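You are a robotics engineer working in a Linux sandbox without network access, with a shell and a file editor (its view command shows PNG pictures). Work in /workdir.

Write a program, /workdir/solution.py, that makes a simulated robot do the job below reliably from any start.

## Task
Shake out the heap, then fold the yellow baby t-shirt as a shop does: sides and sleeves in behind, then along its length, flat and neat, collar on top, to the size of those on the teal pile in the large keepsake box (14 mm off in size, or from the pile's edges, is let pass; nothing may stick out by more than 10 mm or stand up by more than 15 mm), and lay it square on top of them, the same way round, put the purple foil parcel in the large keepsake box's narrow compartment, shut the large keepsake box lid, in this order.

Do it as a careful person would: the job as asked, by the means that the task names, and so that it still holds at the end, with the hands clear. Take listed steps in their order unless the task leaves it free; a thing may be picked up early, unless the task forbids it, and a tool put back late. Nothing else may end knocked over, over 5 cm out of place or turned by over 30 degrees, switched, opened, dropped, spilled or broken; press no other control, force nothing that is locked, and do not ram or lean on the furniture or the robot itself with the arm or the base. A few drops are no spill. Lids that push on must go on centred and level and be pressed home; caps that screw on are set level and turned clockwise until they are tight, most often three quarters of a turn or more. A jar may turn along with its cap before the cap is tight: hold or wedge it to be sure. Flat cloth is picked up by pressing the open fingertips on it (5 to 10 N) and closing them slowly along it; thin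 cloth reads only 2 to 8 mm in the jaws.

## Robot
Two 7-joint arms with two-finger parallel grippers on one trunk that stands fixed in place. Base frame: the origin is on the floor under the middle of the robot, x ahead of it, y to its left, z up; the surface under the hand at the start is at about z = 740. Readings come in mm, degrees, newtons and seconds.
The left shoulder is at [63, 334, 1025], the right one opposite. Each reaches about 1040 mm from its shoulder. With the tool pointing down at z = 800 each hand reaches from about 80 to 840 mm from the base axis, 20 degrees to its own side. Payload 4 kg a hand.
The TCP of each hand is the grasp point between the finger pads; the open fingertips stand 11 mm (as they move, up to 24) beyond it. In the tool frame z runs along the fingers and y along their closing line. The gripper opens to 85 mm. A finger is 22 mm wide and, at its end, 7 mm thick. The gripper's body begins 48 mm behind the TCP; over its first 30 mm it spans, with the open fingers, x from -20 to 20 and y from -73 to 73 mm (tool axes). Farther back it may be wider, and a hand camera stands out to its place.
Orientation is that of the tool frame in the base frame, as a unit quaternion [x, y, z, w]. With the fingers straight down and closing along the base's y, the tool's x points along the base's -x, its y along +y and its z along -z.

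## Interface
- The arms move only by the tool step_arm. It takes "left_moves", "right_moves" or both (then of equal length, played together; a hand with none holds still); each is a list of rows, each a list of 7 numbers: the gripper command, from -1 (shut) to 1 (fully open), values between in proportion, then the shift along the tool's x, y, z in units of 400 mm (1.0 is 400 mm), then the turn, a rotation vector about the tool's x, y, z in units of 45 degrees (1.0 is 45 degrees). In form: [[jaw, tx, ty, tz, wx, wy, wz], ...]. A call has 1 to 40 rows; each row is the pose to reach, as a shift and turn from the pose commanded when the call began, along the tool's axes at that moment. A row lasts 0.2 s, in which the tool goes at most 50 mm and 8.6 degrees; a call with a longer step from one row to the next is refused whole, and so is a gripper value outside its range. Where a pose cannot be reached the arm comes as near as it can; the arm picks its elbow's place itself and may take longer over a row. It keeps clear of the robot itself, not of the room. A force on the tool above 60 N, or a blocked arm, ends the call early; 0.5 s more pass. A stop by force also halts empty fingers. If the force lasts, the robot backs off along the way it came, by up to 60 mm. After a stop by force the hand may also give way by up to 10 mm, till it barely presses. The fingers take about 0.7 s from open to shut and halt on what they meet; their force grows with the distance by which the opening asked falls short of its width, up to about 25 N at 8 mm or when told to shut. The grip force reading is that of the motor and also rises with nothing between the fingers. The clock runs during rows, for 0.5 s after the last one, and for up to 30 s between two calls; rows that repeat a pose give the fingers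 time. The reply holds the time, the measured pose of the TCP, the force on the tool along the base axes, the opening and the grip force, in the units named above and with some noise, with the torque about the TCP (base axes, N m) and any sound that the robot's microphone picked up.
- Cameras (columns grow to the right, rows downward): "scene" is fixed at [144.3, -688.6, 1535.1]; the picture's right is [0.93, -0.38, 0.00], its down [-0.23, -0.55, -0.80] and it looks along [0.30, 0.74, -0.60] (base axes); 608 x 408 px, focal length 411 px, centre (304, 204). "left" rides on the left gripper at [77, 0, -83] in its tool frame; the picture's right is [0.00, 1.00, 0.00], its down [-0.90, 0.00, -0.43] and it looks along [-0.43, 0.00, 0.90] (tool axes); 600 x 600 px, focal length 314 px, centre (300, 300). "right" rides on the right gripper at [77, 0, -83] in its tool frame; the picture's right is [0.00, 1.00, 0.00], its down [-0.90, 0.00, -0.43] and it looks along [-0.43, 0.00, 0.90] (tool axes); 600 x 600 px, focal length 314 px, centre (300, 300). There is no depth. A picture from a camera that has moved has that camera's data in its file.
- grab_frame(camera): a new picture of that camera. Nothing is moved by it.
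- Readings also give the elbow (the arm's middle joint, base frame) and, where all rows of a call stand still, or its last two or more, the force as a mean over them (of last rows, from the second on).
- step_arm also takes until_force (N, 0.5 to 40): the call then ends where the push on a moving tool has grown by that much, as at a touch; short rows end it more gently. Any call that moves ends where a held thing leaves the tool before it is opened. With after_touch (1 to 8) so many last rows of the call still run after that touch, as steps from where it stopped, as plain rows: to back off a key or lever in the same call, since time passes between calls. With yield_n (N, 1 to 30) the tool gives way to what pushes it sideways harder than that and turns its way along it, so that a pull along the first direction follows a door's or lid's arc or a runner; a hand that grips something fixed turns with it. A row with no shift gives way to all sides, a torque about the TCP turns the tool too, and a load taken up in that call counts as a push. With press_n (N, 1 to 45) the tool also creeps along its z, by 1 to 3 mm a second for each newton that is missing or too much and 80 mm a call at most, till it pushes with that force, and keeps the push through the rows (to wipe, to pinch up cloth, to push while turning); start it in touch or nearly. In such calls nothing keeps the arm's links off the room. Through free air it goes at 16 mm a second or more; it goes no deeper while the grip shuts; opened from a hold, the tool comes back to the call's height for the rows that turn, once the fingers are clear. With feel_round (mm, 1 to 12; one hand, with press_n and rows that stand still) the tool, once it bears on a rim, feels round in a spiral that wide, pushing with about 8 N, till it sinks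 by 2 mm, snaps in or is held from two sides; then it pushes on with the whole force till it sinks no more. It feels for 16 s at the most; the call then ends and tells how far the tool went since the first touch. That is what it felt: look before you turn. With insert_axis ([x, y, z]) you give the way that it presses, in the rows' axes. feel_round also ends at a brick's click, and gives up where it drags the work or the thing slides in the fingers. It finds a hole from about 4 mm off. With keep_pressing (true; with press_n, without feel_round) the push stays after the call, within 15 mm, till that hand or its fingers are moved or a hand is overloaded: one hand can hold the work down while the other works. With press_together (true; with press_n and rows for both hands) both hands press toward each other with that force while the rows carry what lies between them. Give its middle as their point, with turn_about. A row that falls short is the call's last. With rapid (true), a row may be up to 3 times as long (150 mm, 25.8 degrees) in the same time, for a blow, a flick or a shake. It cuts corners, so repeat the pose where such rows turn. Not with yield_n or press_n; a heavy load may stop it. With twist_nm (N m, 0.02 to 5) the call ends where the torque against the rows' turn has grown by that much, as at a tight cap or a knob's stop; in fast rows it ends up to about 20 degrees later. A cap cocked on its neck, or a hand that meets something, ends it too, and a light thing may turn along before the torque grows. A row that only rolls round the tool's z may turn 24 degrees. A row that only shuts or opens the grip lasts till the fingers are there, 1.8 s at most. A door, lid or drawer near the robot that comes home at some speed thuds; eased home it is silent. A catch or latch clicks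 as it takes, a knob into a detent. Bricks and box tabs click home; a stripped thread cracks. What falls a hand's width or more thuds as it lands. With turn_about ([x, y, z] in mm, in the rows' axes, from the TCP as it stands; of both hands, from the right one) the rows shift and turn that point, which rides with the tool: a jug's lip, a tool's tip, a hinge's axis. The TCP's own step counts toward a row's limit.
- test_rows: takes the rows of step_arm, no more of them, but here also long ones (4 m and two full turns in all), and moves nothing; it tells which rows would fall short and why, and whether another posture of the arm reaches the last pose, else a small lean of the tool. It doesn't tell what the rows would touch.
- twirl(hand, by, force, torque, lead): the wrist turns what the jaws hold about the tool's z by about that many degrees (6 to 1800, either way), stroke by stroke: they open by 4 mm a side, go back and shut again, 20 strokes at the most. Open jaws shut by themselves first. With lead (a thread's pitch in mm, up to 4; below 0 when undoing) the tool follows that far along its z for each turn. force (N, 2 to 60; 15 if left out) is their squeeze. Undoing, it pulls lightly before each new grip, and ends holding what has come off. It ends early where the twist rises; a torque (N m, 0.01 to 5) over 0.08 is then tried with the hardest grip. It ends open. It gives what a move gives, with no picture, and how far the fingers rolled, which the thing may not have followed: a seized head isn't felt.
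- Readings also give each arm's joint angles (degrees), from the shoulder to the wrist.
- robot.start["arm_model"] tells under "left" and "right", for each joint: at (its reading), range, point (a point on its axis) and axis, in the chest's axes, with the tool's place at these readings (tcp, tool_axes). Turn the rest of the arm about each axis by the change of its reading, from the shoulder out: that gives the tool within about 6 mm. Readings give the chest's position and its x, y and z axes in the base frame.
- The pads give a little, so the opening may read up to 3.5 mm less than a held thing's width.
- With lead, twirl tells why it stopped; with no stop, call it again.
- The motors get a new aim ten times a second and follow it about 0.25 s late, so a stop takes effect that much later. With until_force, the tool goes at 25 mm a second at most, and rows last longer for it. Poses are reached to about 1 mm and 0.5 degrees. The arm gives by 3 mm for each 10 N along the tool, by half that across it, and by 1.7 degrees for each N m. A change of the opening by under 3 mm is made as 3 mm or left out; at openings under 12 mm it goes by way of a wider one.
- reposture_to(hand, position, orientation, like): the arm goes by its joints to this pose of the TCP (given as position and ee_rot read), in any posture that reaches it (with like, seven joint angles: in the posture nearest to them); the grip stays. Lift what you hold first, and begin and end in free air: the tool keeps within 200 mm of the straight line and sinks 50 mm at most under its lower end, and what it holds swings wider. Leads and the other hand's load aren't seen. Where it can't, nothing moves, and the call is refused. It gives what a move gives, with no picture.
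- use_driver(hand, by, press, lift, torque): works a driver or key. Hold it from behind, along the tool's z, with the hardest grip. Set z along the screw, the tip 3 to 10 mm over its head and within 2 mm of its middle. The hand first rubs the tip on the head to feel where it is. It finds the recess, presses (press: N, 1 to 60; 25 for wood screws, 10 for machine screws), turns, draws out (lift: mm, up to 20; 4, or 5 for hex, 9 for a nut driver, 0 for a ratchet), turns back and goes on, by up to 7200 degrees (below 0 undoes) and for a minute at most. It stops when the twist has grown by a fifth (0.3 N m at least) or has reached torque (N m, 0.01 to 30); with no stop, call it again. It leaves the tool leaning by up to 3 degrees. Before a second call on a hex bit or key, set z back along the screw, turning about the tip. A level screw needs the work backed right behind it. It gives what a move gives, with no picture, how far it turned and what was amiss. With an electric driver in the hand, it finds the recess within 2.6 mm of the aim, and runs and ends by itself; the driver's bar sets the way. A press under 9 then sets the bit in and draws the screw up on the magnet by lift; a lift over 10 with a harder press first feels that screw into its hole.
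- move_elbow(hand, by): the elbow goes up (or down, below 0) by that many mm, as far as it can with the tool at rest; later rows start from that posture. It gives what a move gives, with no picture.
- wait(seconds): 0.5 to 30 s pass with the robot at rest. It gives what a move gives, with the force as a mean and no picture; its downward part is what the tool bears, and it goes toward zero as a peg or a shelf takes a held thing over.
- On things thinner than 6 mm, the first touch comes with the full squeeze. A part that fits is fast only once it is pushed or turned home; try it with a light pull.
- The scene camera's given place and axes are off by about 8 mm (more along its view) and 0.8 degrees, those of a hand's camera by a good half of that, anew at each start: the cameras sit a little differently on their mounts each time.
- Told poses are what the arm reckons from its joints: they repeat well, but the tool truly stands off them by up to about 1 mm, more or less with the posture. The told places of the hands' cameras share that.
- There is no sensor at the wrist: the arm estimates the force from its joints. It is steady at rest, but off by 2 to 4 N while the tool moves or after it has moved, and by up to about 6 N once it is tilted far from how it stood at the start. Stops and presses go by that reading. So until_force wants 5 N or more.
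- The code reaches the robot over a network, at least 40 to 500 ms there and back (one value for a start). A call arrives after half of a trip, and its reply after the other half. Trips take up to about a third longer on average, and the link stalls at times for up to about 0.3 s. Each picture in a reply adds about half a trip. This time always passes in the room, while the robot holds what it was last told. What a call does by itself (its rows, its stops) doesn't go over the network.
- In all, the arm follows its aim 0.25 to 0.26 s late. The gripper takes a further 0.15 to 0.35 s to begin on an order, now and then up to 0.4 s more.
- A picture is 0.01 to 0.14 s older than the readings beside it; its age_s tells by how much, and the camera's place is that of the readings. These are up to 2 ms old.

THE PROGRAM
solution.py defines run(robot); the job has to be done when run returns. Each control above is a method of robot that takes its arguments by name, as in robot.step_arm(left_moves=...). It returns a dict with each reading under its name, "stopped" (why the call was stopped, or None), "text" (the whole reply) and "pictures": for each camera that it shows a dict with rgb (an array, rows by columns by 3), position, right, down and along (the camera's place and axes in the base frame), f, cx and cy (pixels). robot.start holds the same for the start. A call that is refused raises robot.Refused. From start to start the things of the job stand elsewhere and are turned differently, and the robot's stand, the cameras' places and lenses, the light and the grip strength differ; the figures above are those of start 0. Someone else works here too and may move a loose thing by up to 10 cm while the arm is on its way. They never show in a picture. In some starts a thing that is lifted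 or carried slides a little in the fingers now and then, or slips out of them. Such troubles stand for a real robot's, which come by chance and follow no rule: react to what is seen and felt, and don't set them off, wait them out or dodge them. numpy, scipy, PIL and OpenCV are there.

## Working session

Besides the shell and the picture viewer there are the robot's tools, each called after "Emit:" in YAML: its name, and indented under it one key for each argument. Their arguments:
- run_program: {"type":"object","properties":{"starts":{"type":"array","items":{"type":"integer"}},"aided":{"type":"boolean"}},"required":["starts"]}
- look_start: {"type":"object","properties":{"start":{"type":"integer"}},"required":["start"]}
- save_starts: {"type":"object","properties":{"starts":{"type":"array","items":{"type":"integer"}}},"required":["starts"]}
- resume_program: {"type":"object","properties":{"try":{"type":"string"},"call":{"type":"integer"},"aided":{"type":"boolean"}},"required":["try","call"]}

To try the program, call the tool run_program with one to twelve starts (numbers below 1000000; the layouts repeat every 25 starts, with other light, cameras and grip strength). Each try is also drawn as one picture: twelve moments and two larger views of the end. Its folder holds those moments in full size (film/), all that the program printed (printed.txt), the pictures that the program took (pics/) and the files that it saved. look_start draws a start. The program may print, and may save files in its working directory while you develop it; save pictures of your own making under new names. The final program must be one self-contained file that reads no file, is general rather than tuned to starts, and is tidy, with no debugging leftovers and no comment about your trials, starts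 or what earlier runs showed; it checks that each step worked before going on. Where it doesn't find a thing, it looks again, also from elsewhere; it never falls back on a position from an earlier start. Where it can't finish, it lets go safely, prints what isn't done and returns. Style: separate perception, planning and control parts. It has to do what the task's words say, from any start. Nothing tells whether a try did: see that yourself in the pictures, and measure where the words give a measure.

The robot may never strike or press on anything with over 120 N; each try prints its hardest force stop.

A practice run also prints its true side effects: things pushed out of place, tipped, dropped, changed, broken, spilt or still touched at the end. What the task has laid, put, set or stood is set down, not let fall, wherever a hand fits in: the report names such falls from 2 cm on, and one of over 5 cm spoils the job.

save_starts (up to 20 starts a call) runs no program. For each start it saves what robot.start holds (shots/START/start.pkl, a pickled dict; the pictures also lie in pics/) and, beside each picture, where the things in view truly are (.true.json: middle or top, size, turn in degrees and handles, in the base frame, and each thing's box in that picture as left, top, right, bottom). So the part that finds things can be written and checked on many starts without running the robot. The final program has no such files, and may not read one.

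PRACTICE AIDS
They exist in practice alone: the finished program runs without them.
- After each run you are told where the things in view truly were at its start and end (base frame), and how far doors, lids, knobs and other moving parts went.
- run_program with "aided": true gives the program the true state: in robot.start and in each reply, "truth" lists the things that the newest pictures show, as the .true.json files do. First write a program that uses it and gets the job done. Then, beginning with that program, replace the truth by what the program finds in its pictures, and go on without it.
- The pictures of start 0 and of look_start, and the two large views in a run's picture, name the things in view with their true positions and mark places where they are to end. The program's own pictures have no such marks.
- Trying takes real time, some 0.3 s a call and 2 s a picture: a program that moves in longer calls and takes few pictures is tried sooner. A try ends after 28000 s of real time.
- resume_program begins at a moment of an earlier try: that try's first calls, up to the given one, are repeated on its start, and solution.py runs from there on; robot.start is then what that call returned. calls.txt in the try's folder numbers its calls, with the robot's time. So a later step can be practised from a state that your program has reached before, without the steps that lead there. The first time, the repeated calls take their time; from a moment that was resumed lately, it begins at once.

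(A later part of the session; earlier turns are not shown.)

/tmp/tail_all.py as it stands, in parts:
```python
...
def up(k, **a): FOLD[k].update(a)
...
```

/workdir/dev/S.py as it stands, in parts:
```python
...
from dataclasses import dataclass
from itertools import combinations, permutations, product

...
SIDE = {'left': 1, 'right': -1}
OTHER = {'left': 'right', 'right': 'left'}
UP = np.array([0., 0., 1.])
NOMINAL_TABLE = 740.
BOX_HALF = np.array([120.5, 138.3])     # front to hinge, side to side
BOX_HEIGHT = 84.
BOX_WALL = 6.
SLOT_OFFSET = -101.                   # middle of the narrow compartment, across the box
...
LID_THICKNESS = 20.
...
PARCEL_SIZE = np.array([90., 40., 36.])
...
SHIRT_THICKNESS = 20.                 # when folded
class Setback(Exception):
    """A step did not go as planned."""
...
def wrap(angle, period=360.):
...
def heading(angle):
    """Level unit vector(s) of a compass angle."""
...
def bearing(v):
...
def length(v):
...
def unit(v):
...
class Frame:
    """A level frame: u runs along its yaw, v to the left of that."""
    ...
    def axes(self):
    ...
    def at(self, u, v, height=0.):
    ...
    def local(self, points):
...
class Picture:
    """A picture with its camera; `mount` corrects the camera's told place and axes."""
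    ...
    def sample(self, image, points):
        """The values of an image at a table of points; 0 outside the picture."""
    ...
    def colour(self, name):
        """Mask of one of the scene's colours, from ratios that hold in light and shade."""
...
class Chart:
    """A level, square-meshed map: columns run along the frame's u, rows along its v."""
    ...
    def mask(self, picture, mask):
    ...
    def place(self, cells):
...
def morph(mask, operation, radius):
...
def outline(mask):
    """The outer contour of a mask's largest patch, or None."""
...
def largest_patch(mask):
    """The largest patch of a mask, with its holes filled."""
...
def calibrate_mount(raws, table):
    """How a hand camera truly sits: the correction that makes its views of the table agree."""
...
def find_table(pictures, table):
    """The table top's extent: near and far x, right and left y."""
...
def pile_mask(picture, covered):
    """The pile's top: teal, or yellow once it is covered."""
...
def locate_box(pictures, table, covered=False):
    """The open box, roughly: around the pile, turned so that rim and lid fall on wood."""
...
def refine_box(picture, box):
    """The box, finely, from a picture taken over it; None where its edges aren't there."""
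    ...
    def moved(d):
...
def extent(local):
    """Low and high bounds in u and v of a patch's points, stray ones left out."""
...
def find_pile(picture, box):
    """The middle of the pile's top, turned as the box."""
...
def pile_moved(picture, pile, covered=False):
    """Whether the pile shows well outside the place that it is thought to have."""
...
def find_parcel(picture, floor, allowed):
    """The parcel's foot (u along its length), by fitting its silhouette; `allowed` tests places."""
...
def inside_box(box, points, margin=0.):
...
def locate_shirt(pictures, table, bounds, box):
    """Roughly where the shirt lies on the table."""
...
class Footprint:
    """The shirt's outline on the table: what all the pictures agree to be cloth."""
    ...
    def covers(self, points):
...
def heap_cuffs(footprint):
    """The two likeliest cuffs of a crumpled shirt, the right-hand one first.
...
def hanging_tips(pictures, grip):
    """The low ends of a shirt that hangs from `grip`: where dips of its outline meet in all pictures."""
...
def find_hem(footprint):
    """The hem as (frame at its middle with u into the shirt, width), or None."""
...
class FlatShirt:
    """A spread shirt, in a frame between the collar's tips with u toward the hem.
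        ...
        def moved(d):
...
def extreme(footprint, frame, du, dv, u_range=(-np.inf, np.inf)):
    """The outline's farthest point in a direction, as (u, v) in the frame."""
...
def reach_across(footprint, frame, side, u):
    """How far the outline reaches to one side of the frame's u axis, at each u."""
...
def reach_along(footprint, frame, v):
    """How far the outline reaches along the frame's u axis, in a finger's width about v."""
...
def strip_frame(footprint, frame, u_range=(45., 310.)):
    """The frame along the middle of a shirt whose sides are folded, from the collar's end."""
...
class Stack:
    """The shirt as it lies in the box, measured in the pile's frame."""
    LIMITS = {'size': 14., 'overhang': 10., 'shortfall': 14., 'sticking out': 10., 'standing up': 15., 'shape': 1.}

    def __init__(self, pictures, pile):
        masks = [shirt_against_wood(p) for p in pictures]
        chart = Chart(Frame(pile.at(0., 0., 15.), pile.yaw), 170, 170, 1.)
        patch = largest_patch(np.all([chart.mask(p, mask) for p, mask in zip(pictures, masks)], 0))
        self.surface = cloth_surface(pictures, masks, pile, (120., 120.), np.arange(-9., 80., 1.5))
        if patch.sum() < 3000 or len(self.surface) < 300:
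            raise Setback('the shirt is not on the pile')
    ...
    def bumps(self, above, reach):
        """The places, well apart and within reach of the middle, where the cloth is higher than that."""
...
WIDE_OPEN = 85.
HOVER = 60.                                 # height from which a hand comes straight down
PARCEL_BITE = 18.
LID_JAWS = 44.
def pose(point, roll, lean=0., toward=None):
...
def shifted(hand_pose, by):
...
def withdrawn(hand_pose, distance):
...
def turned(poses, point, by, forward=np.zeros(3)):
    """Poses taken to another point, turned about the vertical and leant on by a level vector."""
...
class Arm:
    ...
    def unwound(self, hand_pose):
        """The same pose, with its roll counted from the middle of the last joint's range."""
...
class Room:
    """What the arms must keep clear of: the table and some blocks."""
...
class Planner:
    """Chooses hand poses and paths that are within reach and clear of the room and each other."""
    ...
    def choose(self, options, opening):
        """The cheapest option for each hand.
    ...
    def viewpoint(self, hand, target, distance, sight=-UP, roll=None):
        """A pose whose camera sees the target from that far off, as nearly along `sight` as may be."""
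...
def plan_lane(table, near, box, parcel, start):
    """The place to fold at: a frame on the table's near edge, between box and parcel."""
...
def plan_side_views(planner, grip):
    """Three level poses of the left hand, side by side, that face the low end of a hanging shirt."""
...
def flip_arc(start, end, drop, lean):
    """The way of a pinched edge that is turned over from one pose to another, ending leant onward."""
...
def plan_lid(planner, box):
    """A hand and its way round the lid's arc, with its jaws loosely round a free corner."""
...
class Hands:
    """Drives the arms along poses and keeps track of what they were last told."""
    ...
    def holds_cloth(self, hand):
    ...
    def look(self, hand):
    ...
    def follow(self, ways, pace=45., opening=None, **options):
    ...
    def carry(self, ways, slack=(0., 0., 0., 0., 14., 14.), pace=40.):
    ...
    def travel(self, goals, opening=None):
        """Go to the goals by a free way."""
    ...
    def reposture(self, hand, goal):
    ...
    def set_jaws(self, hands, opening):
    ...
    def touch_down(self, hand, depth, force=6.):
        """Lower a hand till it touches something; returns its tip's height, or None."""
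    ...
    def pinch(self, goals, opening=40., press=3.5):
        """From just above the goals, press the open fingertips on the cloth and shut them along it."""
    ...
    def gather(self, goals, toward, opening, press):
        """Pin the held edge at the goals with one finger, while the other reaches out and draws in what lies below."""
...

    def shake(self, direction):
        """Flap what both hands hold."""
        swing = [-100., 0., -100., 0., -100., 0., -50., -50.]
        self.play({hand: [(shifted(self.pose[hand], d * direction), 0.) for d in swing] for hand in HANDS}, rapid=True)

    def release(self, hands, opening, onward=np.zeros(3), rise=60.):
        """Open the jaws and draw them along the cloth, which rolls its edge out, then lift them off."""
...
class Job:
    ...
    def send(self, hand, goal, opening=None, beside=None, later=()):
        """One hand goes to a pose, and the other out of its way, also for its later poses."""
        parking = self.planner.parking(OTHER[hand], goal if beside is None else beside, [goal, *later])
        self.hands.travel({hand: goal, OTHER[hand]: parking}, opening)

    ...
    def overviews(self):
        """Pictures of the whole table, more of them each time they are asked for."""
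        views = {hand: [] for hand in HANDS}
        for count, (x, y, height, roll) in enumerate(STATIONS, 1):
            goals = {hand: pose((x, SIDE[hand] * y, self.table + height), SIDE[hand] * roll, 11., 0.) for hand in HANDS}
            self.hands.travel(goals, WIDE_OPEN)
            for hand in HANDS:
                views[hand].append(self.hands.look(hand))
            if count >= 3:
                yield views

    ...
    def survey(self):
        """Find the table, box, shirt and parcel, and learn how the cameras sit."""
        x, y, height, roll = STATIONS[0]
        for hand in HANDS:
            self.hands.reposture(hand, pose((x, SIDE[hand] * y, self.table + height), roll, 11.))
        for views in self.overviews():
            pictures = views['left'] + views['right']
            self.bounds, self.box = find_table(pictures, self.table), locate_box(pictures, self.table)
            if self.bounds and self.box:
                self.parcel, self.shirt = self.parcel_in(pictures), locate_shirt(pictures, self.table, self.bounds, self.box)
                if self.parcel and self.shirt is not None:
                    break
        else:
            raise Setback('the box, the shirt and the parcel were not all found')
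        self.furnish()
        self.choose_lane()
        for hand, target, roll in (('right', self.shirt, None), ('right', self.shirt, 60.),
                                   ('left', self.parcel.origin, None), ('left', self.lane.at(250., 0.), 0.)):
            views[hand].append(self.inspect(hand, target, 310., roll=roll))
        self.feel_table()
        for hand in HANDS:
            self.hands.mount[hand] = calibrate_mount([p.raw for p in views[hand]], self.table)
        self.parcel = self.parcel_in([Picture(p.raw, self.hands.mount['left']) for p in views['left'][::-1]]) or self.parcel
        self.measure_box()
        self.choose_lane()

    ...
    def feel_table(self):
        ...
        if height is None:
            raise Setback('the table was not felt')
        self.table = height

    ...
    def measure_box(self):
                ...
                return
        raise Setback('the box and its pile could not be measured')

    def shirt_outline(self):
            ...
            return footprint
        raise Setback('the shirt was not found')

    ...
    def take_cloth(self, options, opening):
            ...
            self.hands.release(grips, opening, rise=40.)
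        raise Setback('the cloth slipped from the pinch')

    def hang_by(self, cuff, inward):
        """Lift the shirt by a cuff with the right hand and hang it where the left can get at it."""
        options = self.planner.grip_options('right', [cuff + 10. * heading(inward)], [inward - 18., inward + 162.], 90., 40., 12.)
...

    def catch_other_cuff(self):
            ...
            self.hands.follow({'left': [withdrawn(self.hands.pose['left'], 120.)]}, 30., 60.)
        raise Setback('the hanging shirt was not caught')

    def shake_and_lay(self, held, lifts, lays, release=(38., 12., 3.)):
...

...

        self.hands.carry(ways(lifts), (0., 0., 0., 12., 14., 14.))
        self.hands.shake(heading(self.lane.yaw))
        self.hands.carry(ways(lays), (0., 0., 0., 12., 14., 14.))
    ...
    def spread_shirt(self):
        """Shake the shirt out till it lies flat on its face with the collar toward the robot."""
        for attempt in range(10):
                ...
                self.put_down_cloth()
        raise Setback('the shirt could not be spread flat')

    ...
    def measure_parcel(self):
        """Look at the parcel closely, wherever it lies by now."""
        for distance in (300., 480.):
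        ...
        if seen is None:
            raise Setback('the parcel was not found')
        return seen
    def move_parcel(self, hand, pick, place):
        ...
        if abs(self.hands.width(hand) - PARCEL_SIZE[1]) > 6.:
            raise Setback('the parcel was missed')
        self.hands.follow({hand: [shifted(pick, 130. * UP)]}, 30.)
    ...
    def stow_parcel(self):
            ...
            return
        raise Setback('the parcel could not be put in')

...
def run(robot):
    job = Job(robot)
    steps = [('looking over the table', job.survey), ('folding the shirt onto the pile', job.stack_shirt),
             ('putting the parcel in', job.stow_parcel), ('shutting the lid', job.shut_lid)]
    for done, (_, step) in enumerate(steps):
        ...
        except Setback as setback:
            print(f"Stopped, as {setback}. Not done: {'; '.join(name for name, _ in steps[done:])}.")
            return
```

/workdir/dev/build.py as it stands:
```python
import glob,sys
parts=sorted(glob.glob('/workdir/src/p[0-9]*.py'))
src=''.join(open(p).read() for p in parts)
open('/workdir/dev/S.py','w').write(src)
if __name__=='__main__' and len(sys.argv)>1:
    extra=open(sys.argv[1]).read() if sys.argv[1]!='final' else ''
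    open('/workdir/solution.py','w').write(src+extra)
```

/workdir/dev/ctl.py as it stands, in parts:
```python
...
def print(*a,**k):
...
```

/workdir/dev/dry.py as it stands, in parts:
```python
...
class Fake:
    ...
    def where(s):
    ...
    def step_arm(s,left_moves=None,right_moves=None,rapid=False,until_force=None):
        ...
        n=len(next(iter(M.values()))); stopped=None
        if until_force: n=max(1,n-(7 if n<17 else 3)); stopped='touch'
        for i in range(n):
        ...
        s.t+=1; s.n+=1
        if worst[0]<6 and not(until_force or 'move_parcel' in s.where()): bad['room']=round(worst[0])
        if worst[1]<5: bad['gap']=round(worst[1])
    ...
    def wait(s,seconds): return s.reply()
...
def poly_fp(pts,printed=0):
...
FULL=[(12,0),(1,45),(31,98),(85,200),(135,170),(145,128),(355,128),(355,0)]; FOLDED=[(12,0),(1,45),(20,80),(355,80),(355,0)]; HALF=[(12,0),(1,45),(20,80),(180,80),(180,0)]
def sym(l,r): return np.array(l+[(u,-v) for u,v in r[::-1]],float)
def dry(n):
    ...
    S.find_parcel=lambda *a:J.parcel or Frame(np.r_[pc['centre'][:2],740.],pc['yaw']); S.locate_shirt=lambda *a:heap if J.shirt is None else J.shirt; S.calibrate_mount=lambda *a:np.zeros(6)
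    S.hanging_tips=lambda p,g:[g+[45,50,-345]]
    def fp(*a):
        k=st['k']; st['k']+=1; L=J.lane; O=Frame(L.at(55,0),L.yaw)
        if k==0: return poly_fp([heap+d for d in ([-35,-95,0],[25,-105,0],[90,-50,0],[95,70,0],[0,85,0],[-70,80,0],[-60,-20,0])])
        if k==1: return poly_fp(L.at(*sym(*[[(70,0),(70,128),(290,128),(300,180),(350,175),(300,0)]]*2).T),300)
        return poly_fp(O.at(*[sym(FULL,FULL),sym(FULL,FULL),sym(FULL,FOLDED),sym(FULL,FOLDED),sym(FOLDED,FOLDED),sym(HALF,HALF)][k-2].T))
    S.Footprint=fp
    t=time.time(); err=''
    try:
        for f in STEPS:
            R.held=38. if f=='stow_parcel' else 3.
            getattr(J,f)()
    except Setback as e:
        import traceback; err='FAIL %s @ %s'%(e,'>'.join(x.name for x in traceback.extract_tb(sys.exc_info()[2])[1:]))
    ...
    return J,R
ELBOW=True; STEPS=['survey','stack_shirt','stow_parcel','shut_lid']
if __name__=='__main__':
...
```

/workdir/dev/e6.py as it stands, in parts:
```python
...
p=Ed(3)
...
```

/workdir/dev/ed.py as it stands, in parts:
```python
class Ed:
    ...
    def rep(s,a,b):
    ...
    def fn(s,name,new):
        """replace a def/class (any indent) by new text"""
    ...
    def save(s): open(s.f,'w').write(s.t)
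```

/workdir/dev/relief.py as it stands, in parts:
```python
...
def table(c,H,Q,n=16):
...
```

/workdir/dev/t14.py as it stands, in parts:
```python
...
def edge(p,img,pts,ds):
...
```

View /workdir/view/a.png

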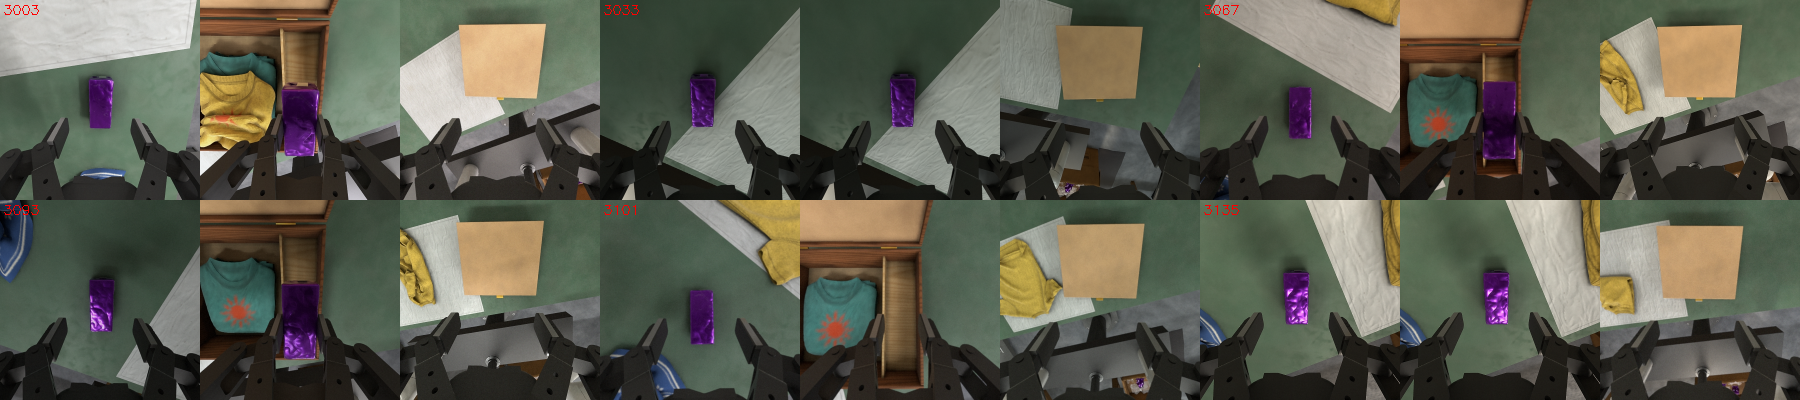

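```bash
cd /workdir/dev; cat > e12.py <<'E'
from ed import Ed
e=Ed(1)
e.fn('shoulder_left_behind','''
def nearest_cloth(pictures, strip, v):
    """The least u at which cloth shows on the table about that v, between hands that have lifted it."""
    u = np.arange(-20., 140., 2.)
    points = strip.at(u, v + np.linspace(-20., 10., 4)[:, None] * np.sign(v), 5.)
    seen = np.max([p.sample(p.colour('yellow'), points).mean(0) for p in pictures], 0) > .45
    return u[seen].min(initial=u[-1])
''')
e.rep('''def shirt_mask(picture):''','''def parcel_in_slot(picture, slot):
    """Whether the parcel lies flat within the narrow compartment."""
    chart = Chart(Frame(slot.at(0., 0., PARCEL_SIZE[2] - 4.), slot.yaw), 160, 80, 1.)
    patch = largest_patch(morph(chart.mask(picture, picture.colour('purple')), cv2.MORPH_CLOSE, 3))
    return (patch.sum() > .7 * PARCEL_SIZE[:2].prod()
            and np.all(abs(extent(slot.local(chart.points[patch]))) < (BOX_HALF[0] - BOX_WALL, SLOT_WIDTH / 2 + 4.)))


def lid_is_shut(picture, box):
    chart = Chart(Frame(box.at(0., 0., BOX_HEIGHT + LID_THICKNESS), box.yaw), *(BOX_HALF - 12.), 3.)
    return chart.mask(picture, pile_mask(picture, True) | picture.colour('purple')).mean() < .02


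def shirt_mask(picture):''')
e.save()
Ed(0).rep('''SLOT_FLOOR = 42.
''','''SLOT_WIDTH = 62.
SLOT_FLOOR = 42.
''').save()
e=Ed(2)
e.rep('''    def grip_options(self''','''    def decide(self, alternatives, opening):
        """The runs of the cheapest of several sets of options, if they can be reached at all."""
        runs, cost = min((self.choose(options, opening) for options in alternatives), key=lambda choice: choice[1])
        if cost > self.HOPELESS:
            raise Setback('the cloth lies out of reach')
        return runs

    def either_hand(self, points, rolls, opening, favourite='left', **freedom):
        """The hand that is better placed for a run of points, and its poses there."""
        options = {hand: self.grip_options(hand, points, rolls, **freedom) for hand in HANDS}
        (hand, run), = self.decide([{hand: (runs, costs + (hand != favourite))}
                                    for hand, (runs, costs) in options.items()], opening).items()
        return hand, run

    def grip_options(self''')
e.rep('''def plan_transfer(''','''def plan_last_fold(planner, strip, pile, hem_u, half):
    """Each hand's poses: at the hem, over the shoulder, and on the way down onto the pile."""
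    options = {}
    for hand, side in SIDE.items():
        runs, costs = planner.grip_options(hand, strip.at([hem_u[hand], SHOULDER_BITE], side * half),
                                           [strip.yaw - side * 90., strip.yaw + side * 90.], 20., stiffness=9.)
        laying = [turned(runs[:, :1], pile.at(u, side * half, height), wrap(pile.yaw - strip.yaw), lean * heading(pile.yaw))
                  for u, height, lean in ONTO_PILE]
        runs[:, 1, 4:] += 7. * strip.axes[0, :2]
        options[hand] = np.concatenate([runs, *laying], 1), costs
    return planner.decide([options], 34.)


def plan_transfer(''')
e.rep('''LID_JAWS = 44.
''','''LID_JAWS = 44.
SHOULDER_BITE = 56.                         # how far short of the collar's end the hem is laid
ONTO_PILE = ((-150., 225., 5.), (-133., 176., 5.), (-56., 131., 12.), (3., 75., 20.), (32., 34., 25.), (40., 17., 25.))
''')
e.save()
e=Ed(3)
e.rep('''    def measured(self''','''    def holds_parcel(self, hand):
        return self.width(hand) > self.opening[hand] + 1.2

    def measured(self''')
e.save()
E
python3 e12.py
cat > ../src/p4_job.py <<'E'


# ======================================================================================
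# The job
# ======================================================================================

STATIONS = ((400., 365., 490., 0.), (450., 365., 410., 80.), (450., 250., 410., -80.),
            (430., 600., 450., 40.), (580., 400., 470., 0.), (400., 170., 500., -20.))
FOLDING_ROUNDS = 5
SPREADING_MOVES = 12
STRIP_HALF = 75.            # half the shirt's width once its sides are folded in
PARCEL_JAWS = (36., 32.3)   # a light squeeze of the parcel as it stands, or as it lies on its side


class Job:
    def __init__(self, robot):
        self.table = NOMINAL_TABLE
        self.planner = Planner(robot.start, Room(self.table))
        self.hands = Hands(robot, self.planner)
        self.bounds = self.box = self.pile = self.parcel = self.shirt = self.lane = None

    # ---- looking -----------------------------------------------------------------------

    def furnish(self, parcel=True, **box_state):
        self.planner.room = Room(self.table, self.box, self.parcel if parcel else None, **box_state)

    def send(self, hand, goal, opening=None, beside=None, later=()):
        """One hand goes to a pose, and the other out of its way, also for its later poses."""
        parking = self.planner.parking(OTHER[hand], goal if beside is None else beside, [goal, *later])
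        self.hands.travel({hand: goal, OTHER[hand]: parking}, opening)

    def nearer_hand(self, point):
        return 'left' if point[1] > 0 else 'right'

    def inspect(self, hand, target, distance, sight=-UP, roll=None):
        self.send(hand, self.planner.viewpoint(hand, target, distance, sight, roll), WIDE_OPEN, target)
        return self.hands.look(hand)

    def overviews(self):
        """Pictures of the whole table, more of them each time they are asked for."""
        views = {hand: [] for hand in HANDS}
        for count, (x, y, height, roll) in enumerate(STATIONS, 1):
            goals = {hand: pose((x, SIDE[hand] * y, self.table + height), SIDE[hand] * roll, 11., 0.) for hand in HANDS}
            self.hands.travel(goals, WIDE_OPEN)
            for hand in HANDS:
                views[hand].append(self.hands.look(hand))
            if count >= 3:
                yield views

    def search(self, find, name):
        """Look over the whole table till `find` makes something of the pictures."""
        for views in self.overviews():
            found = find(views['left'] + views['right'])
            if found is not None:
                return found
        raise Setback(f'the {name} was not found')

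    def on_table(self, point):
        near, far, right, left = self.bounds
        return near - 20. < point[0] < far and right < point[1] < left

    def parcel_in(self, pictures):
        """The parcel on the table or, where it has fallen there, on the pile."""
        places = [(self.table, lambda at: self.on_table(at) and not inside_box(self.box, at))]
        if self.pile:
            places.append((self.pile.origin[2] + SHIRT_THICKNESS, lambda at: length(self.pile.local(at)[:2]) < 95.))
        return next(filter(None, (find_parcel(p, *place) for p in pictures for place in places)), None)

    def shirt_in(self, pictures):
        return locate_shirt(pictures, self.table, self.bounds, self.box)

    def survey(self):
        """Find the table, box, shirt and parcel, and learn how the cameras sit."""
        x, y, height, roll = STATIONS[0]
        for hand in HANDS:
            self.hands.reposture(hand, pose((x, SIDE[hand] * y, self.table + height), roll, 11.))
        for views in self.overviews():
            pictures = views['left'] + views['right']
            self.bounds, self.box = find_table(pictures, self.table), locate_box(pictures, self.table)
            if self.bounds and self.box:
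                self.parcel, self.shirt = self.parcel_in(pictures), self.shirt_in(pictures)
                if self.parcel and self.shirt is not None:
                    break
        else:
            raise Setback('the box, the shirt and the parcel were not all found')
        self.choose_lane()
        for hand, target, roll in (('right', self.shirt, None), ('right', self.shirt, 60.),
                                   ('left', self.parcel.origin, None), ('left', self.lane.at(250., 0.), 0.)):
            views[hand].append(self.inspect(hand, target, 310., roll=roll))
        self.feel_table()
        for hand in HANDS:
            self.hands.mount[hand] = calibrate_mount([p.raw for p in views[hand]], self.table)
        self.parcel = self.parcel_in([Picture(p.raw, self.hands.mount['left']) for p in views['left'][::-1]]) or self.parcel
        self.measure_box()
        self.choose_lane()

    def choose_lane(self):
        self.furnish()
        self.lane = plan_lane(self.table, self.bounds[0], self.box, self.parcel, self.hands.robot.start)

    def feel_table(self):
        hand, spot = 'left', self.lane.at(200., 0., 25.)
        self.hands.travel({hand: pose(spot + 30. * UP, self.lane.yaw)}, 0.)
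        above = self.hands.pose[hand]
        self.hands.follow({hand: [shifted(above, -35. * UP)]})
        height = self.hands.touch_down(hand, 40.)
        self.hands.follow({hand: [above]})
        if height is None:
            raise Setback('the table was not felt')
        self.table = height

    def box_view(self, distance=400.):
        return self.inspect('right', self.box.at(-10., 0., BOX_HEIGHT), distance, roll=self.box.yaw)

    def measure_box(self, covered=False):
        """Place box and pile exactly, wherever they stand by now; a covered pile is taken to go with the box."""
        pile_place = covered and self.box.local(self.pile.origin)
        for distance in (400., 460., 360., 500.):
            picture = self.box_view(distance)
            rough = locate_box([picture], self.table, covered)
            box = rough and refine_box(picture, rough)
            self.box = box or rough or self.box
            pile = Frame(self.box.at(*pile_place), self.box.yaw) if covered else box and find_pile(picture, box)
            self.pile = pile or self.pile
            self.furnish()
            if box and pile and length((box.origin - picture.place)[:2]) < 160.:
                return
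        raise Setback('the box and its pile could not be measured')

    def keep_track(self, pictures):
        """Notice, in pictures taken for the shirt, that the parcel or the box has been moved."""
        parcel = self.parcel_in(pictures)
        parcel_moved = parcel and length(parcel.origin - self.parcel.origin) > 25.
        box_moved = any(pile_moved(p, self.pile) for p in pictures)
        if parcel_moved:
            self.parcel = parcel
        if box_moved:
            self.measure_box()
        if parcel_moved or box_moved:
            self.choose_lane()

    def shirt_outline(self):
        """The shirt's outline, wherever it lies on the table."""
        for _ in range(3):
            if length(self.shirt - self.lane.at(230., 0.)) < 170.:
                hand, target, distance, roll = 'left', self.lane.at(230., 0.), 500., self.lane.yaw
                sights = [tilt * heading(roll) - UP for tilt in (.24, -.1)]
            else:
                hand, target, distance, roll = self.nearer_hand(self.shirt - self.box.origin), self.shirt, 350., None
                sights = [-UP, .35 * heading(60.) - UP]
            pictures = [self.inspect(hand, target, distance, sight, roll) for sight in sights]
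            self.keep_track(pictures)
            found = self.shirt_in(pictures)
            if found is None:
                self.shirt = self.search(self.shirt_in, 'shirt')
                continue
            footprint = Footprint(pictures, found, self.bounds, self.box)
            if footprint.cut_off:
                pictures.append(self.inspect(hand, footprint.middle - 40. * heading(0.), 570.))
                footprint = Footprint(pictures, found, self.bounds, self.box)
            self.shirt = footprint.middle
            return footprint
        raise Setback('the shirt was not found')

    def measure_stack(self):
        diagonal = self.pile.axes[0] - self.pile.axes[1]
        return Stack([self.inspect('right', self.pile.at(0., 0., 20.), 310., tilt * diagonal - UP, self.pile.yaw)
                      for tilt in (.2, 0., -.2)], self.pile)

    # ---- shaking out -------------------------------------------------------------------

    def take_cloth(self, runs, opening, press=3.5):
        """Pinch the cloth at the first poses of the hands' runs."""
        grips = {hand: run[0] for hand, run in runs.items()}
        goals = {hand: shifted(grip, HOVER * UP) for hand, grip in grips.items()}
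        for hand, run in runs.items():
            goals.setdefault(OTHER[hand], self.planner.parking(OTHER[hand], run[0], run))
        self.hands.travel(goals, opening)
        for deeper in (0., 1.5):
            if self.hands.pinch(grips, opening, press + deeper):
                return
            self.hands.release(grips, opening, rise=40.)
        raise Setback('the cloth slipped from the pinch')

    def carry_cloth(self, ways, *args, **options):
        holding = [hand for hand in ways if self.hands.opening[hand] == 0]
        self.hands.carry(ways, *args, **options)
        if not all(self.hands.holds_cloth(hand) for hand in holding):
            raise Setback('the shirt slipped from a hand')

    def hang_by(self, cuff, inward):
        """Lift the shirt by a cuff with the right hand and hang it where the left can get at it."""
        options = self.planner.grip_options('right', [cuff + 10. * heading(inward)], [inward - 18., inward + 162.], 90., 40., 12.)
        runs = self.planner.decide([{'right': options}], 40.)
        self.take_cloth(runs, 40.)
        grip = runs['right'][0]
        hang = np.array([max(self.bounds[0] + 135., 420.), np.clip(self.lane.origin[1] - 50., -60., 150.), self.table + 510.])
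        if hang[1] < self.box.at(0., BOX_HALF[1])[1] + 80.:
            hang[0] = min(hang[0], self.box.at(-30., BOX_HALF[1])[0])
        way = [shifted(grip, (-20., 0., 160.))]
        for v, height, roll, lean, toward in ((-BOX_HALF[1] - 130., 470., grip[3], 30., 0.), (0., 540., 60., 55., 40.)):
            point = self.box.at(-40., v, height)
            if grip[1] - 60. < point[1] < hang[1] - 80.:
                way.append(pose(point, roll, lean, toward))
        way.append(pose(hang, 90., 55., 75.))
        self.carry_cloth({'right': way, 'left': [self.planner.parking('left', hang, way)] * len(way)},
                         (15., 15., 15., 15., 12., 12.), 45.)

    def catch_other_cuff(self, pick):
        """With the left hand, take a low end of the hanging shirt: the outer (max) or the inner one (min)."""
        grip = self.hands.pose['right'][:3]
        views = plan_side_views(self.planner, grip)
        for depth in (20., 40., 55.):
            pictures = []
            for view in views:
                self.hands.travel({'left': view}, WIDE_OPEN)
                pictures.append(self.hands.look('left'))
            tips = hanging_tips(pictures, grip)
            if not tips:
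                continue
            goal = withdrawn(np.r_[pick(tips, key=lambda tip: tip[0] + tip[1]) + 26. * UP, view[3:]], -depth)
            self.hands.opening['left'] = 60.
            self.hands.carry({'left': [withdrawn(goal, 100.), goal]}, (0., 0., 0., 4., 4., 4.), 30.)
            with suppress(Setback):
                self.hands.set_jaws(['left'], 0.)
            if self.hands.holds_cloth('left'):
                return
            self.hands.follow({'left': [withdrawn(self.hands.pose['left'], 120.)]}, 30., 60.)
        raise Setback('the hanging shirt was not caught')

    def shake_and_lay(self, held, lifts, lays, opening=24., wipe=40.):
        """Raise the shirt between both hands, shake it and draw it over the table's edge onto the lane."""
        half = length(self.hands.pose['left'][:3] - self.hands.pose['right'][:3]) / 2

        def ways(steps):
            return {hand: [np.r_[self.lane.at(u, SIDE[hand] * half, height), held[hand][3:]] for u, height in steps]
                    for hand in HANDS}

        self.carry_cloth(ways(lifts), (0., 0., 0., 12., 14., 14.))
        self.hands.shake(heading(self.lane.yaw))
        self.carry_cloth(ways(lays), (0., 0., 0., 12., 14., 14.))
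        self.shirt = self.lane.at(230., 0.)
        self.hands.release(HANDS, opening, wipe * heading(self.lane.yaw))

    def lay_by_cuffs(self, footprint, cuff, pick):
        self.hang_by(cuff, bearing(footprint.middle - cuff))
        self.catch_other_cuff(pick)
        held = {hand: pose(UP, self.lane.yaw - SIDE[hand] * 90., 18.) for hand in HANDS}
        self.shake_and_lay(held, [(145., 410.)], [(-5., 340.), (5., 270.), (120., 190.), (260., 60.), (310., 25.), (322., 12.)], 38., 12.)

    def lay_by_edge(self, corners, lays):
        """Take two places of an edge, one in each hand, and lay the shirt anew with that edge farthest off."""
        corners = sorted(corners, key=lambda p: -self.lane.local(p)[1])
        across = bearing(corners[0] - corners[1])
        options = {hand: self.planner.grip_options(hand, [corner], [across + 180. * (hand == 'left'), across + 180. * (hand == 'right')])
                   for hand, corner in zip(HANDS, corners)}
        runs = self.planner.decide([options], 38.)
        self.take_cloth(runs, 38.)
        held = {hand: turned(run[0], UP, wrap(self.lane.yaw + 90. - across)) for hand, run in runs.items()}
        self.shake_and_lay(held, [(np.mean(self.lane.local(corners)[:, 0]) / 2 + 80., 160.), (145., 390.)], lays)

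    def lay_by_hem(self, hem, width):
        self.lay_by_edge(hem.at(9., np.array([1., -1.]) * (width / 2 - 16.)),
                         [(15., 380.), (35., 310.), (315., 50.), (375., 20.), (390., 7.)])

    def lay_by_shoulders(self, footprint, frame, half):
        along = np.arange(-30., 120.)
        corners = [frame.at(along[footprint.covers(frame.at(along, v)).argmax()] + 12., v) for v in (half, -half)]
        self.lay_by_edge(corners, [(0., 375.), (8., 300.), (130., 215.), (300., 70.), (370., 22.), (385., 8.)])

    def spread_shirt(self):
        """Shake the shirt out till it lies flat on its face with the collar toward the robot."""
        leniency, picks = 1., cycle((max, max, min, max, min))
        for _ in range(SPREADING_MOVES):
            footprint = self.shirt_outline()
            hem, width = find_hem(footprint) or (None, None)
            try:
                if hem is None:
                    self.lay_by_cuffs(footprint, heap_cuffs(footprint)[0], next(picks))
                elif abs(wrap(hem.yaw - self.lane.yaw)) < 90.:
                    self.lay_by_hem(hem, width)
                elif footprint.print_area > 60:
                    self.lay_by_cuffs(footprint, hem.at(*extreme(footprint, hem, .3, -1.)), max)
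                elif (flat := FlatShirt(footprint, hem, width)).flaw < leniency:
                    return flat
                else:
                    leniency += .15
                    self.lay_by_shoulders(footprint, flat.frame, 85.)
            except Setback:
                self.put_down_cloth()
        raise Setback('the shirt could not be spread flat')

    # ---- folding -----------------------------------------------------------------------

    def turn_over(self, frame, u, v, crease, drop, wipe):
        """One hand pinches an edge at (u, v) and turns it over to the other side of a lengthwise crease."""
        points = frame.at(u, [v, 2 * np.sign(v) * crease - v])
        hand, run = self.planner.either_hand(points, [frame.yaw, frame.yaw + 180.], 32., play=45., stiffness=14.)
        self.take_cloth({hand: run}, 32.)
        self.carry_cloth({hand: flip_arc(*run, drop, 35.)}, (0., 0., 0., 0., 18., 18.), 25.)
        self.hands.release([hand], 20., wipe * unit(points[1] - points[0]) + 8. * UP)

    def fold_side(self, frame, side, footprint):
        """Fold in one side, first at the hem and then by the sleeve; returns the outline that is left."""
        for _ in range(5):
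            corner, sleeve = extreme(footprint, frame, 1., side), extreme(footprint, frame, 0., side, (30., 200.))
            if side * corner[1] > 100.:
                self.turn_over(frame, corner[0] - 17., corner[1] - side * 4., STRIP_HALF + 4., 11., 22.)
            elif side * sleeve[1] > 112.:
                self.turn_over(frame, sleeve[0] + 12., sleeve[1] - side * 8., STRIP_HALF + 7., 13., 25.)
            else:
                return footprint
            footprint = self.shirt_outline()
        raise Setback('a side of the shirt would not stay folded')

    def stroke_in(self, strip, side, u, edge):
        """Rake a bulging edge inward with the open fingertips."""
        drag = np.clip(12. + 2. * (edge - STRIP_HALF), 20., 50.)
        points = strip.at(u, side * (edge + np.array([4., -12., -12. - drag])), [36., 8., 6.])
        hand, run = self.planner.either_hand(points, [strip.yaw + 90., strip.yaw - 90.], 36., play=20., lean_most=30.)
        self.send(hand, shifted(run[0], 25. * UP), 36., later=run)
        self.hands.follow({hand: [*run, shifted(run[-1], 50. * UP)]}, 12.)

    def pat(self, frame, spots, depth, opening, favourite):
        """Press the cloth down with the open fingertips, to that height over the frame."""
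        hand, run = self.planner.either_hand([frame.at(*spot, depth) for spot in spots], [frame.yaw, frame.yaw + 180.], opening,
                                             favourite, play=45., lean_most=30.)
        self.send(hand, shifted(run[0], 60. * UP), opening, later=run)
        self.hands.follow({hand: [shifted(at, above * UP) for at in run for above in (45., 11., 0., 0., 45.)]}, 25.)

    def neaten_strip(self, frame, footprint):
        """Bring the folded sides to an even width and pat them flat; returns the strip's frame and outline."""
        stations = np.arange(70., 311., 10.)
        for _ in range(3):
            frame = strip_frame(footprint, frame)
            edges = {side: reach_across(footprint, frame, side, stations) for side in (1, -1)}
            bulging = [side for side, edge in edges.items() if edge.max() > STRIP_HALF + 4.]
            if not bulging:
                break
            for side in bulging:
                widest = edges[side].max()
                self.stroke_in(frame, side, np.median(stations[edges[side] > widest - 2.]), widest)
            footprint = self.shirt_outline()
        self.pat(frame, [(70., 30.), (70., -30.), (105., 0.), (135., 25.), (135., -25.), (235., -35.), (235., 35.)], 3., 44., 'left')
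        footprint = self.shirt_outline()
        return strip_frame(footprint, frame), footprint

    def gather_shoulders(self, strip, goals):
        """With the hem in the hands, take up the shoulders from under it, and lift a little."""
        missing = HANDS
        for press in (3., 4., 5.):
            self.hands.gather({hand: goals[hand] for hand in missing}, -strip.axes[0], SHOULDER_BITE - 10., press)
            self.carry_cloth({hand: [shifted(goal, strip.axes.T @ by) for by in ((15., 0., 45.), (62., 0., 95.))]
                              for hand, goal in goals.items()}, (0., 0., 0., 8., 12., 12.), 32.)
            pictures = [self.hands.look(hand) for hand in HANDS]
            places = {hand: strip.local(goal[:3]) for hand, goal in goals.items()}
            lags = {hand: u - nearest_cloth(pictures, strip, v) for hand, (u, v, _) in places.items()}
            missing = [hand for hand in HANDS if lags[hand] > -22.]
            if not missing:
                return
            onward = np.clip(SHOULDER_BITE - 4. - max(lags.values()), 0., 50.) * strip.axes[0]
            goals = {hand: shifted(goal, onward) for hand, goal in goals.items()}
            self.carry_cloth({hand: [shifted(goal, 25. * UP)] for hand, goal in goals.items()}, (0., 0., 0., 8., 12., 12.), 32.)
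        raise Setback('the shoulders were not caught')

    def fold_onto_pile(self, strip, footprint):
        """Bring the hem to the shoulders, lift both and draw the shirt onto the pile, so that its front comes up."""
        end = reach_along(footprint, strip, 0.)
        half = np.clip(min(reach_across(footprint, strip, side, end - 20.) for side in (1, -1)) - 14., 44., 52.)
        hem_u = {hand: reach_along(footprint, strip, side * half) - 7. for hand, side in SIDE.items()}
        self.furnish(hollow=True)
        runs = plan_last_fold(self.planner, strip, self.pile, hem_u, half)
        self.take_cloth(runs, 34.)
        self.carry_cloth({hand: flip_arc(run[0], run[1], 28., 0.) for hand, run in runs.items()}, (0., 0., 0., 0., 12., 12.), 32.)
        self.gather_shoulders(strip, {hand: run[1] for hand, run in runs.items()})
        self.carry_cloth({hand: [*(shifted(run[1], strip.axes.T @ (110., 0., height)) for height in (160., 280.)), run[2]]
                          for hand, run in runs.items()}, (0., 0., 0., 8., 12., 12.), 32.)
        if any(pile_moved(self.hands.look(hand), self.pile) for hand in HANDS):
            raise Setback('the box has been moved')
        self.carry_cloth({hand: run[3:] for hand, run in runs.items()}, (0., 0., 0., 8., 12., 12.), 32.)
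        self.hands.release(HANDS, 24., 46. * heading(self.pile.yaw), 90.)
        self.furnish()

    def neaten_stack(self):
        """Pat down what stands up on the pile; returns how the shirt lies in the end."""
        stack = self.measure_stack()
        for _ in range(2):
            spots = stack.bumps(SHIRT_THICKNESS + 10., ((-56., -48.), (66., 48.)))
            if stack.flaws()['standing up'] < .85 or not spots or stack.flaws()['shape'] > 2.:
                break
            self.furnish(hollow=True)
            self.pat(self.pile, spots, 6., 36., 'right')
            self.furnish()
            stack = self.measure_stack()
        return stack

    def stack_shirt(self):
        """Fold the shirt onto the pile, anew if need be; returns what is still amiss."""
        for rounds_left in reversed(range(FOLDING_ROUNDS)):
            try:
                flat = self.spread_shirt()
                footprint = flat.footprint
                for side in (-1, 1):
                    footprint = self.fold_side(flat.frame, side, footprint)
                strip, footprint = self.neaten_strip(flat.frame, footprint)
                self.measure_box()
                self.fold_onto_pile(strip, footprint)
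                flaws = [name for name, share in self.neaten_stack().flaws().items() if share > 1.]
                if not flaws or not rounds_left:
                    return flaws
            except Setback:
                self.put_down_cloth()
            with suppress(Setback):
                self.take_shirt_back()
        raise Setback('the shirt could not be folded')

    # ---- parcel and lid ----------------------------------------------------------------

    def slot(self):
        return Frame(self.box.at(0., SLOT_OFFSET + 1.5, SLOT_FLOOR), self.box.yaw)

    def measure_parcel(self):
        """Look at the parcel closely, wherever it lies by now."""
        self.furnish(parcel=False)
        for distance in (300., 480., 300.):
            hand = self.nearer_hand(self.parcel.origin + (0., 100., 0.))
            seen = self.parcel_in([self.inspect(hand, self.parcel.origin, distance)])
            if seen:
                return seen
            if distance > 400.:
                self.parcel = self.search(self.parcel_in, 'parcel')
        raise Setback('the parcel was not found')

    def take_parcel(self, hand, pick):
        self.send(hand, shifted(pick, HOVER * UP), 70.)
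        seen = self.parcel_in([self.hands.look(hand)])
        if not seen or length(seen.origin - self.parcel.origin) > 6. or abs(wrap(seen.yaw - self.parcel.yaw, 180.)) > 6.:
            self.parcel = seen or self.parcel
            raise Setback('the parcel has been moved')
        if self.hands.follow({hand: [pick]}, 5., until_force=8.):
            raise Setback('a finger came down on something')
        for opening in PARCEL_JAWS:
            self.hands.set_jaws([hand], opening)
            if self.hands.holds_parcel(hand):
                break
        self.hands.follow({hand: [shifted(pick, 70. * UP)]}, 20.)
        if not self.hands.holds_parcel(hand):
            raise Setback('the parcel was missed')

    def set_down_parcel(self, hand, place, in_box):
        """Lower the held parcel till it stands, and let go; not where something is in the way."""
        over = self.table + BOX_HEIGHT + 60. - self.hands.pose[hand][2]
        if in_box and over > 0:
            self.hands.follow({hand: [shifted(self.hands.pose[hand], over * UP)]}, 30.)
        self.send(hand, shifted(place, 80. * UP))
        if not self.hands.holds_parcel(hand):
            raise Setback('the parcel slipped from the hand')
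        if in_box and pile_moved(self.hands.look(hand), self.pile, covered=True):
            return False
        self.hands.follow({hand: [shifted(place, 62. * UP)]}, 20.)
        height = self.hands.touch_down(hand, 72.)
        landed = not in_box or height is not None and height - place[2] < 16.
        if landed:
            self.hands.set_jaws([hand], PARCEL_SIZE[1] + 6.)
        self.hands.follow({hand: [shifted(place, 80. * UP)]}, 15.)
        return landed

    def move_parcel(self):
        """Bring the parcel to its compartment, or to a place from which that is easier; returns whether it is in."""
        self.parcel = self.measure_parcel()
        self.furnish(parcel=False, hollow=inside_box(self.box, self.parcel.origin))
        relay = Frame(self.lane.at(190., -60.), self.lane.yaw)
        plans = [(*plan_transfer(self.planner, hand, self.parcel, target), hand, target is not relay)
                 for hand in HANDS for target in (self.slot(), relay)]
        (pick, place), _, hand, direct = min(plans, key=lambda plan: plan[1] + 5. * (not plan[3]))
        self.take_parcel(hand, pick)
        if direct and self.set_down_parcel(hand, place, True):
            self.parcel = self.slot()
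            return parcel_in_slot(self.inspect('right', self.parcel.at(0., 0., PARCEL_SIZE[2]), 300., roll=self.box.yaw), self.parcel)
        self.set_down_parcel(hand, np.r_[relay.at(0., 0., PARCEL_SIZE[2] - PARCEL_BITE), place[3:]] if direct else place, False)
        self.parcel = relay
        if direct:
            self.measure_box(covered=True)
        return False

    def stow_parcel(self):
        for _ in range(8):
            try:
                if self.move_parcel():
                    return
            except Setback:
                self.let_go(70.)
        raise Setback('the parcel could not be put in')

    def shut_lid(self):
        for _ in range(3):
            with suppress(Setback):
                self.measure_box(covered=True)
            try:
                self.planner.room = Room(self.table)
                hand, way = plan_lid(self.planner, self.box)
                self.furnish()
                self.send(hand, way[0], 60., self.box.origin, way[1:])
                self.hands.follow({hand: way[1:2]}, 20.)
                self.hands.set_jaws([hand], LID_JAWS)
                self.hands.follow({hand: way[2:-2]}, 22.)
                self.hands.follow({hand: way[-2:]}, 10.)
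            except Setback:
                self.let_go(60.)
            if lid_is_shut(self.box_view(), self.box):
                return
        raise Setback('the lid could not be shut')

    # ---- setbacks ----------------------------------------------------------------------

    def let_go(self, opening):
        """Open the jaws of the hands that are at work, and draw them back along their fingers."""
        self.hands.wait(.5)
        busy = [hand for hand in HANDS if self.hands.pose[hand][2] < self.table + 120. or self.hands.opening[hand] < WIDE_OPEN - 5.]
        with suppress(Setback):
            if busy:
                self.hands.follow({hand: [self.hands.pose[hand], withdrawn(self.hands.pose[hand], 60.)] for hand in busy}, 30., opening)

    def put_down_cloth(self):
        """Lay what the hands still hold on the lane, and let go."""
        self.furnish()
        self.hands.wait(.5)
        aloft = [hand for hand in HANDS if self.hands.opening[hand] == 0 and self.hands.holds_cloth(hand)
                 and self.hands.pose[hand][2] > self.table + 45.]
        with suppress(Setback):
            if aloft:
                hand, other, here = aloft[0], OTHER[aloft[0]], self.hands.pose[aloft[0]]
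                way = [self.planner.arms[hand].unwound(pose(self.lane.at(u, 0., height), self.lane.yaw - SIDE[hand] * 45.))
                       for u, height in ((120., 470.), (90., 330.), (290., 60.), (320., 15.))]
                self.hands.set_jaws([other], 40.)
                self.hands.travel({hand: np.r_[here[:2], max(here[2], way[0][2]), here[3:]],
                                   other: self.planner.parking(other, self.lane.origin, way)})
                self.hands.travel({hand: way[0]})
                self.hands.shake([hand], heading(self.lane.yaw))
                self.hands.carry({hand: way[1:]})
                self.shirt = self.lane.at(230., 0.)
        self.let_go(40.)

    def take_shirt_back(self):
        """Lift the shirt out of the box, if it lies there, and lay it on the lane."""
        surface = self.measure_stack().surface
        self.furnish(hollow=True)
        points = self.pile.at(*surface.T)
        points = points[inside_box(self.box, points, -30.) & (self.planner.room.distance(points * [1, 1, 0] + self.pile.origin * UP) > 36.)]
        if not len(points):
            return
        spot = points[length((points - self.pile.at(-55., 0.))[:, :2]).argmin()]
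        hand, (above,) = self.planner.either_hand([spot + 20. * UP], [self.pile.yaw, self.pile.yaw + 180.], 40., 'right', lean_most=30.)
        self.send(hand, shifted(above, HOVER * UP), 40.)
        self.hands.follow({hand: [above]})
        height = self.hands.touch_down(hand, above[2] - self.pile.origin[2] + 2., 7.)
        try:
            self.hands.pinch({hand: np.r_[above[:2], (height or self.pile.origin[2]) + 2., above[3:]]}, 40., 2.)
            self.carry_cloth({hand: [shifted(above, self.pile.axes.T @ by) for by in ((0., 0., 80.), (-30., 0., 300.))]})
        finally:
            self.put_down_cloth()


def run(robot):
    job = Job(robot)
    steps = [('looking over the table', job.survey), ('folding the shirt onto the pile', job.stack_shirt),
             ('putting the parcel in', job.stow_parcel), ('shutting the lid', job.shut_lid)]
    for done, (name, step) in enumerate(steps):
        try:
            flaws = step()
        except Setback as setback:
            job.let_go(60.)
            print(f"Stopped, as {setback}. Not done: {'; '.join(name for name, _ in steps[done:])}.")
            return
        if flaws:
            print(f"Not done well enough: {name} ({', '.join(flaws)}).")
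E
cat > e13.py <<'E'
from ed import Ed
Ed(0).rep('combinations, permutations','combinations, cycle, permutations').save()
Ed(3).rep('''    def shake(self, direction):
        """Flap what both hands hold."""''','''    def shake(self, hands, direction):
        """Flap what the hands hold."""''').rep("for d in swing] for hand in HANDS}","for d in swing] for hand in hands}").save()
Ed(4).rep("self.hands.shake(heading(self.lane.yaw))","self.hands.shake(HANDS, heading(self.lane.yaw))").save()
import re
t=open('dry.py').read()
t=t.replace("S.hanging_tips=","S.pile_moved=lambda *a,**k:False; S.nearest_cloth=lambda *a:130.; S.parcel_in_slot=S.lid_is_shut=lambda *a:True\n    class K(Stack):\n        def __init__(s,*a): s.errors=dict(shape=.5,size=5.); s.errors['standing up']=[19,14,10][min(st.setdefault('s',0),2)]; st['s']+=1; s.surface=np.array([[-55.,0,25],[0,0,25]])\n        def bumps(s,*a): return [(-40,40),(60,-40),(-56,-48),(66,48)]\n    S.Stack=K\n    S.hanging_tips=")
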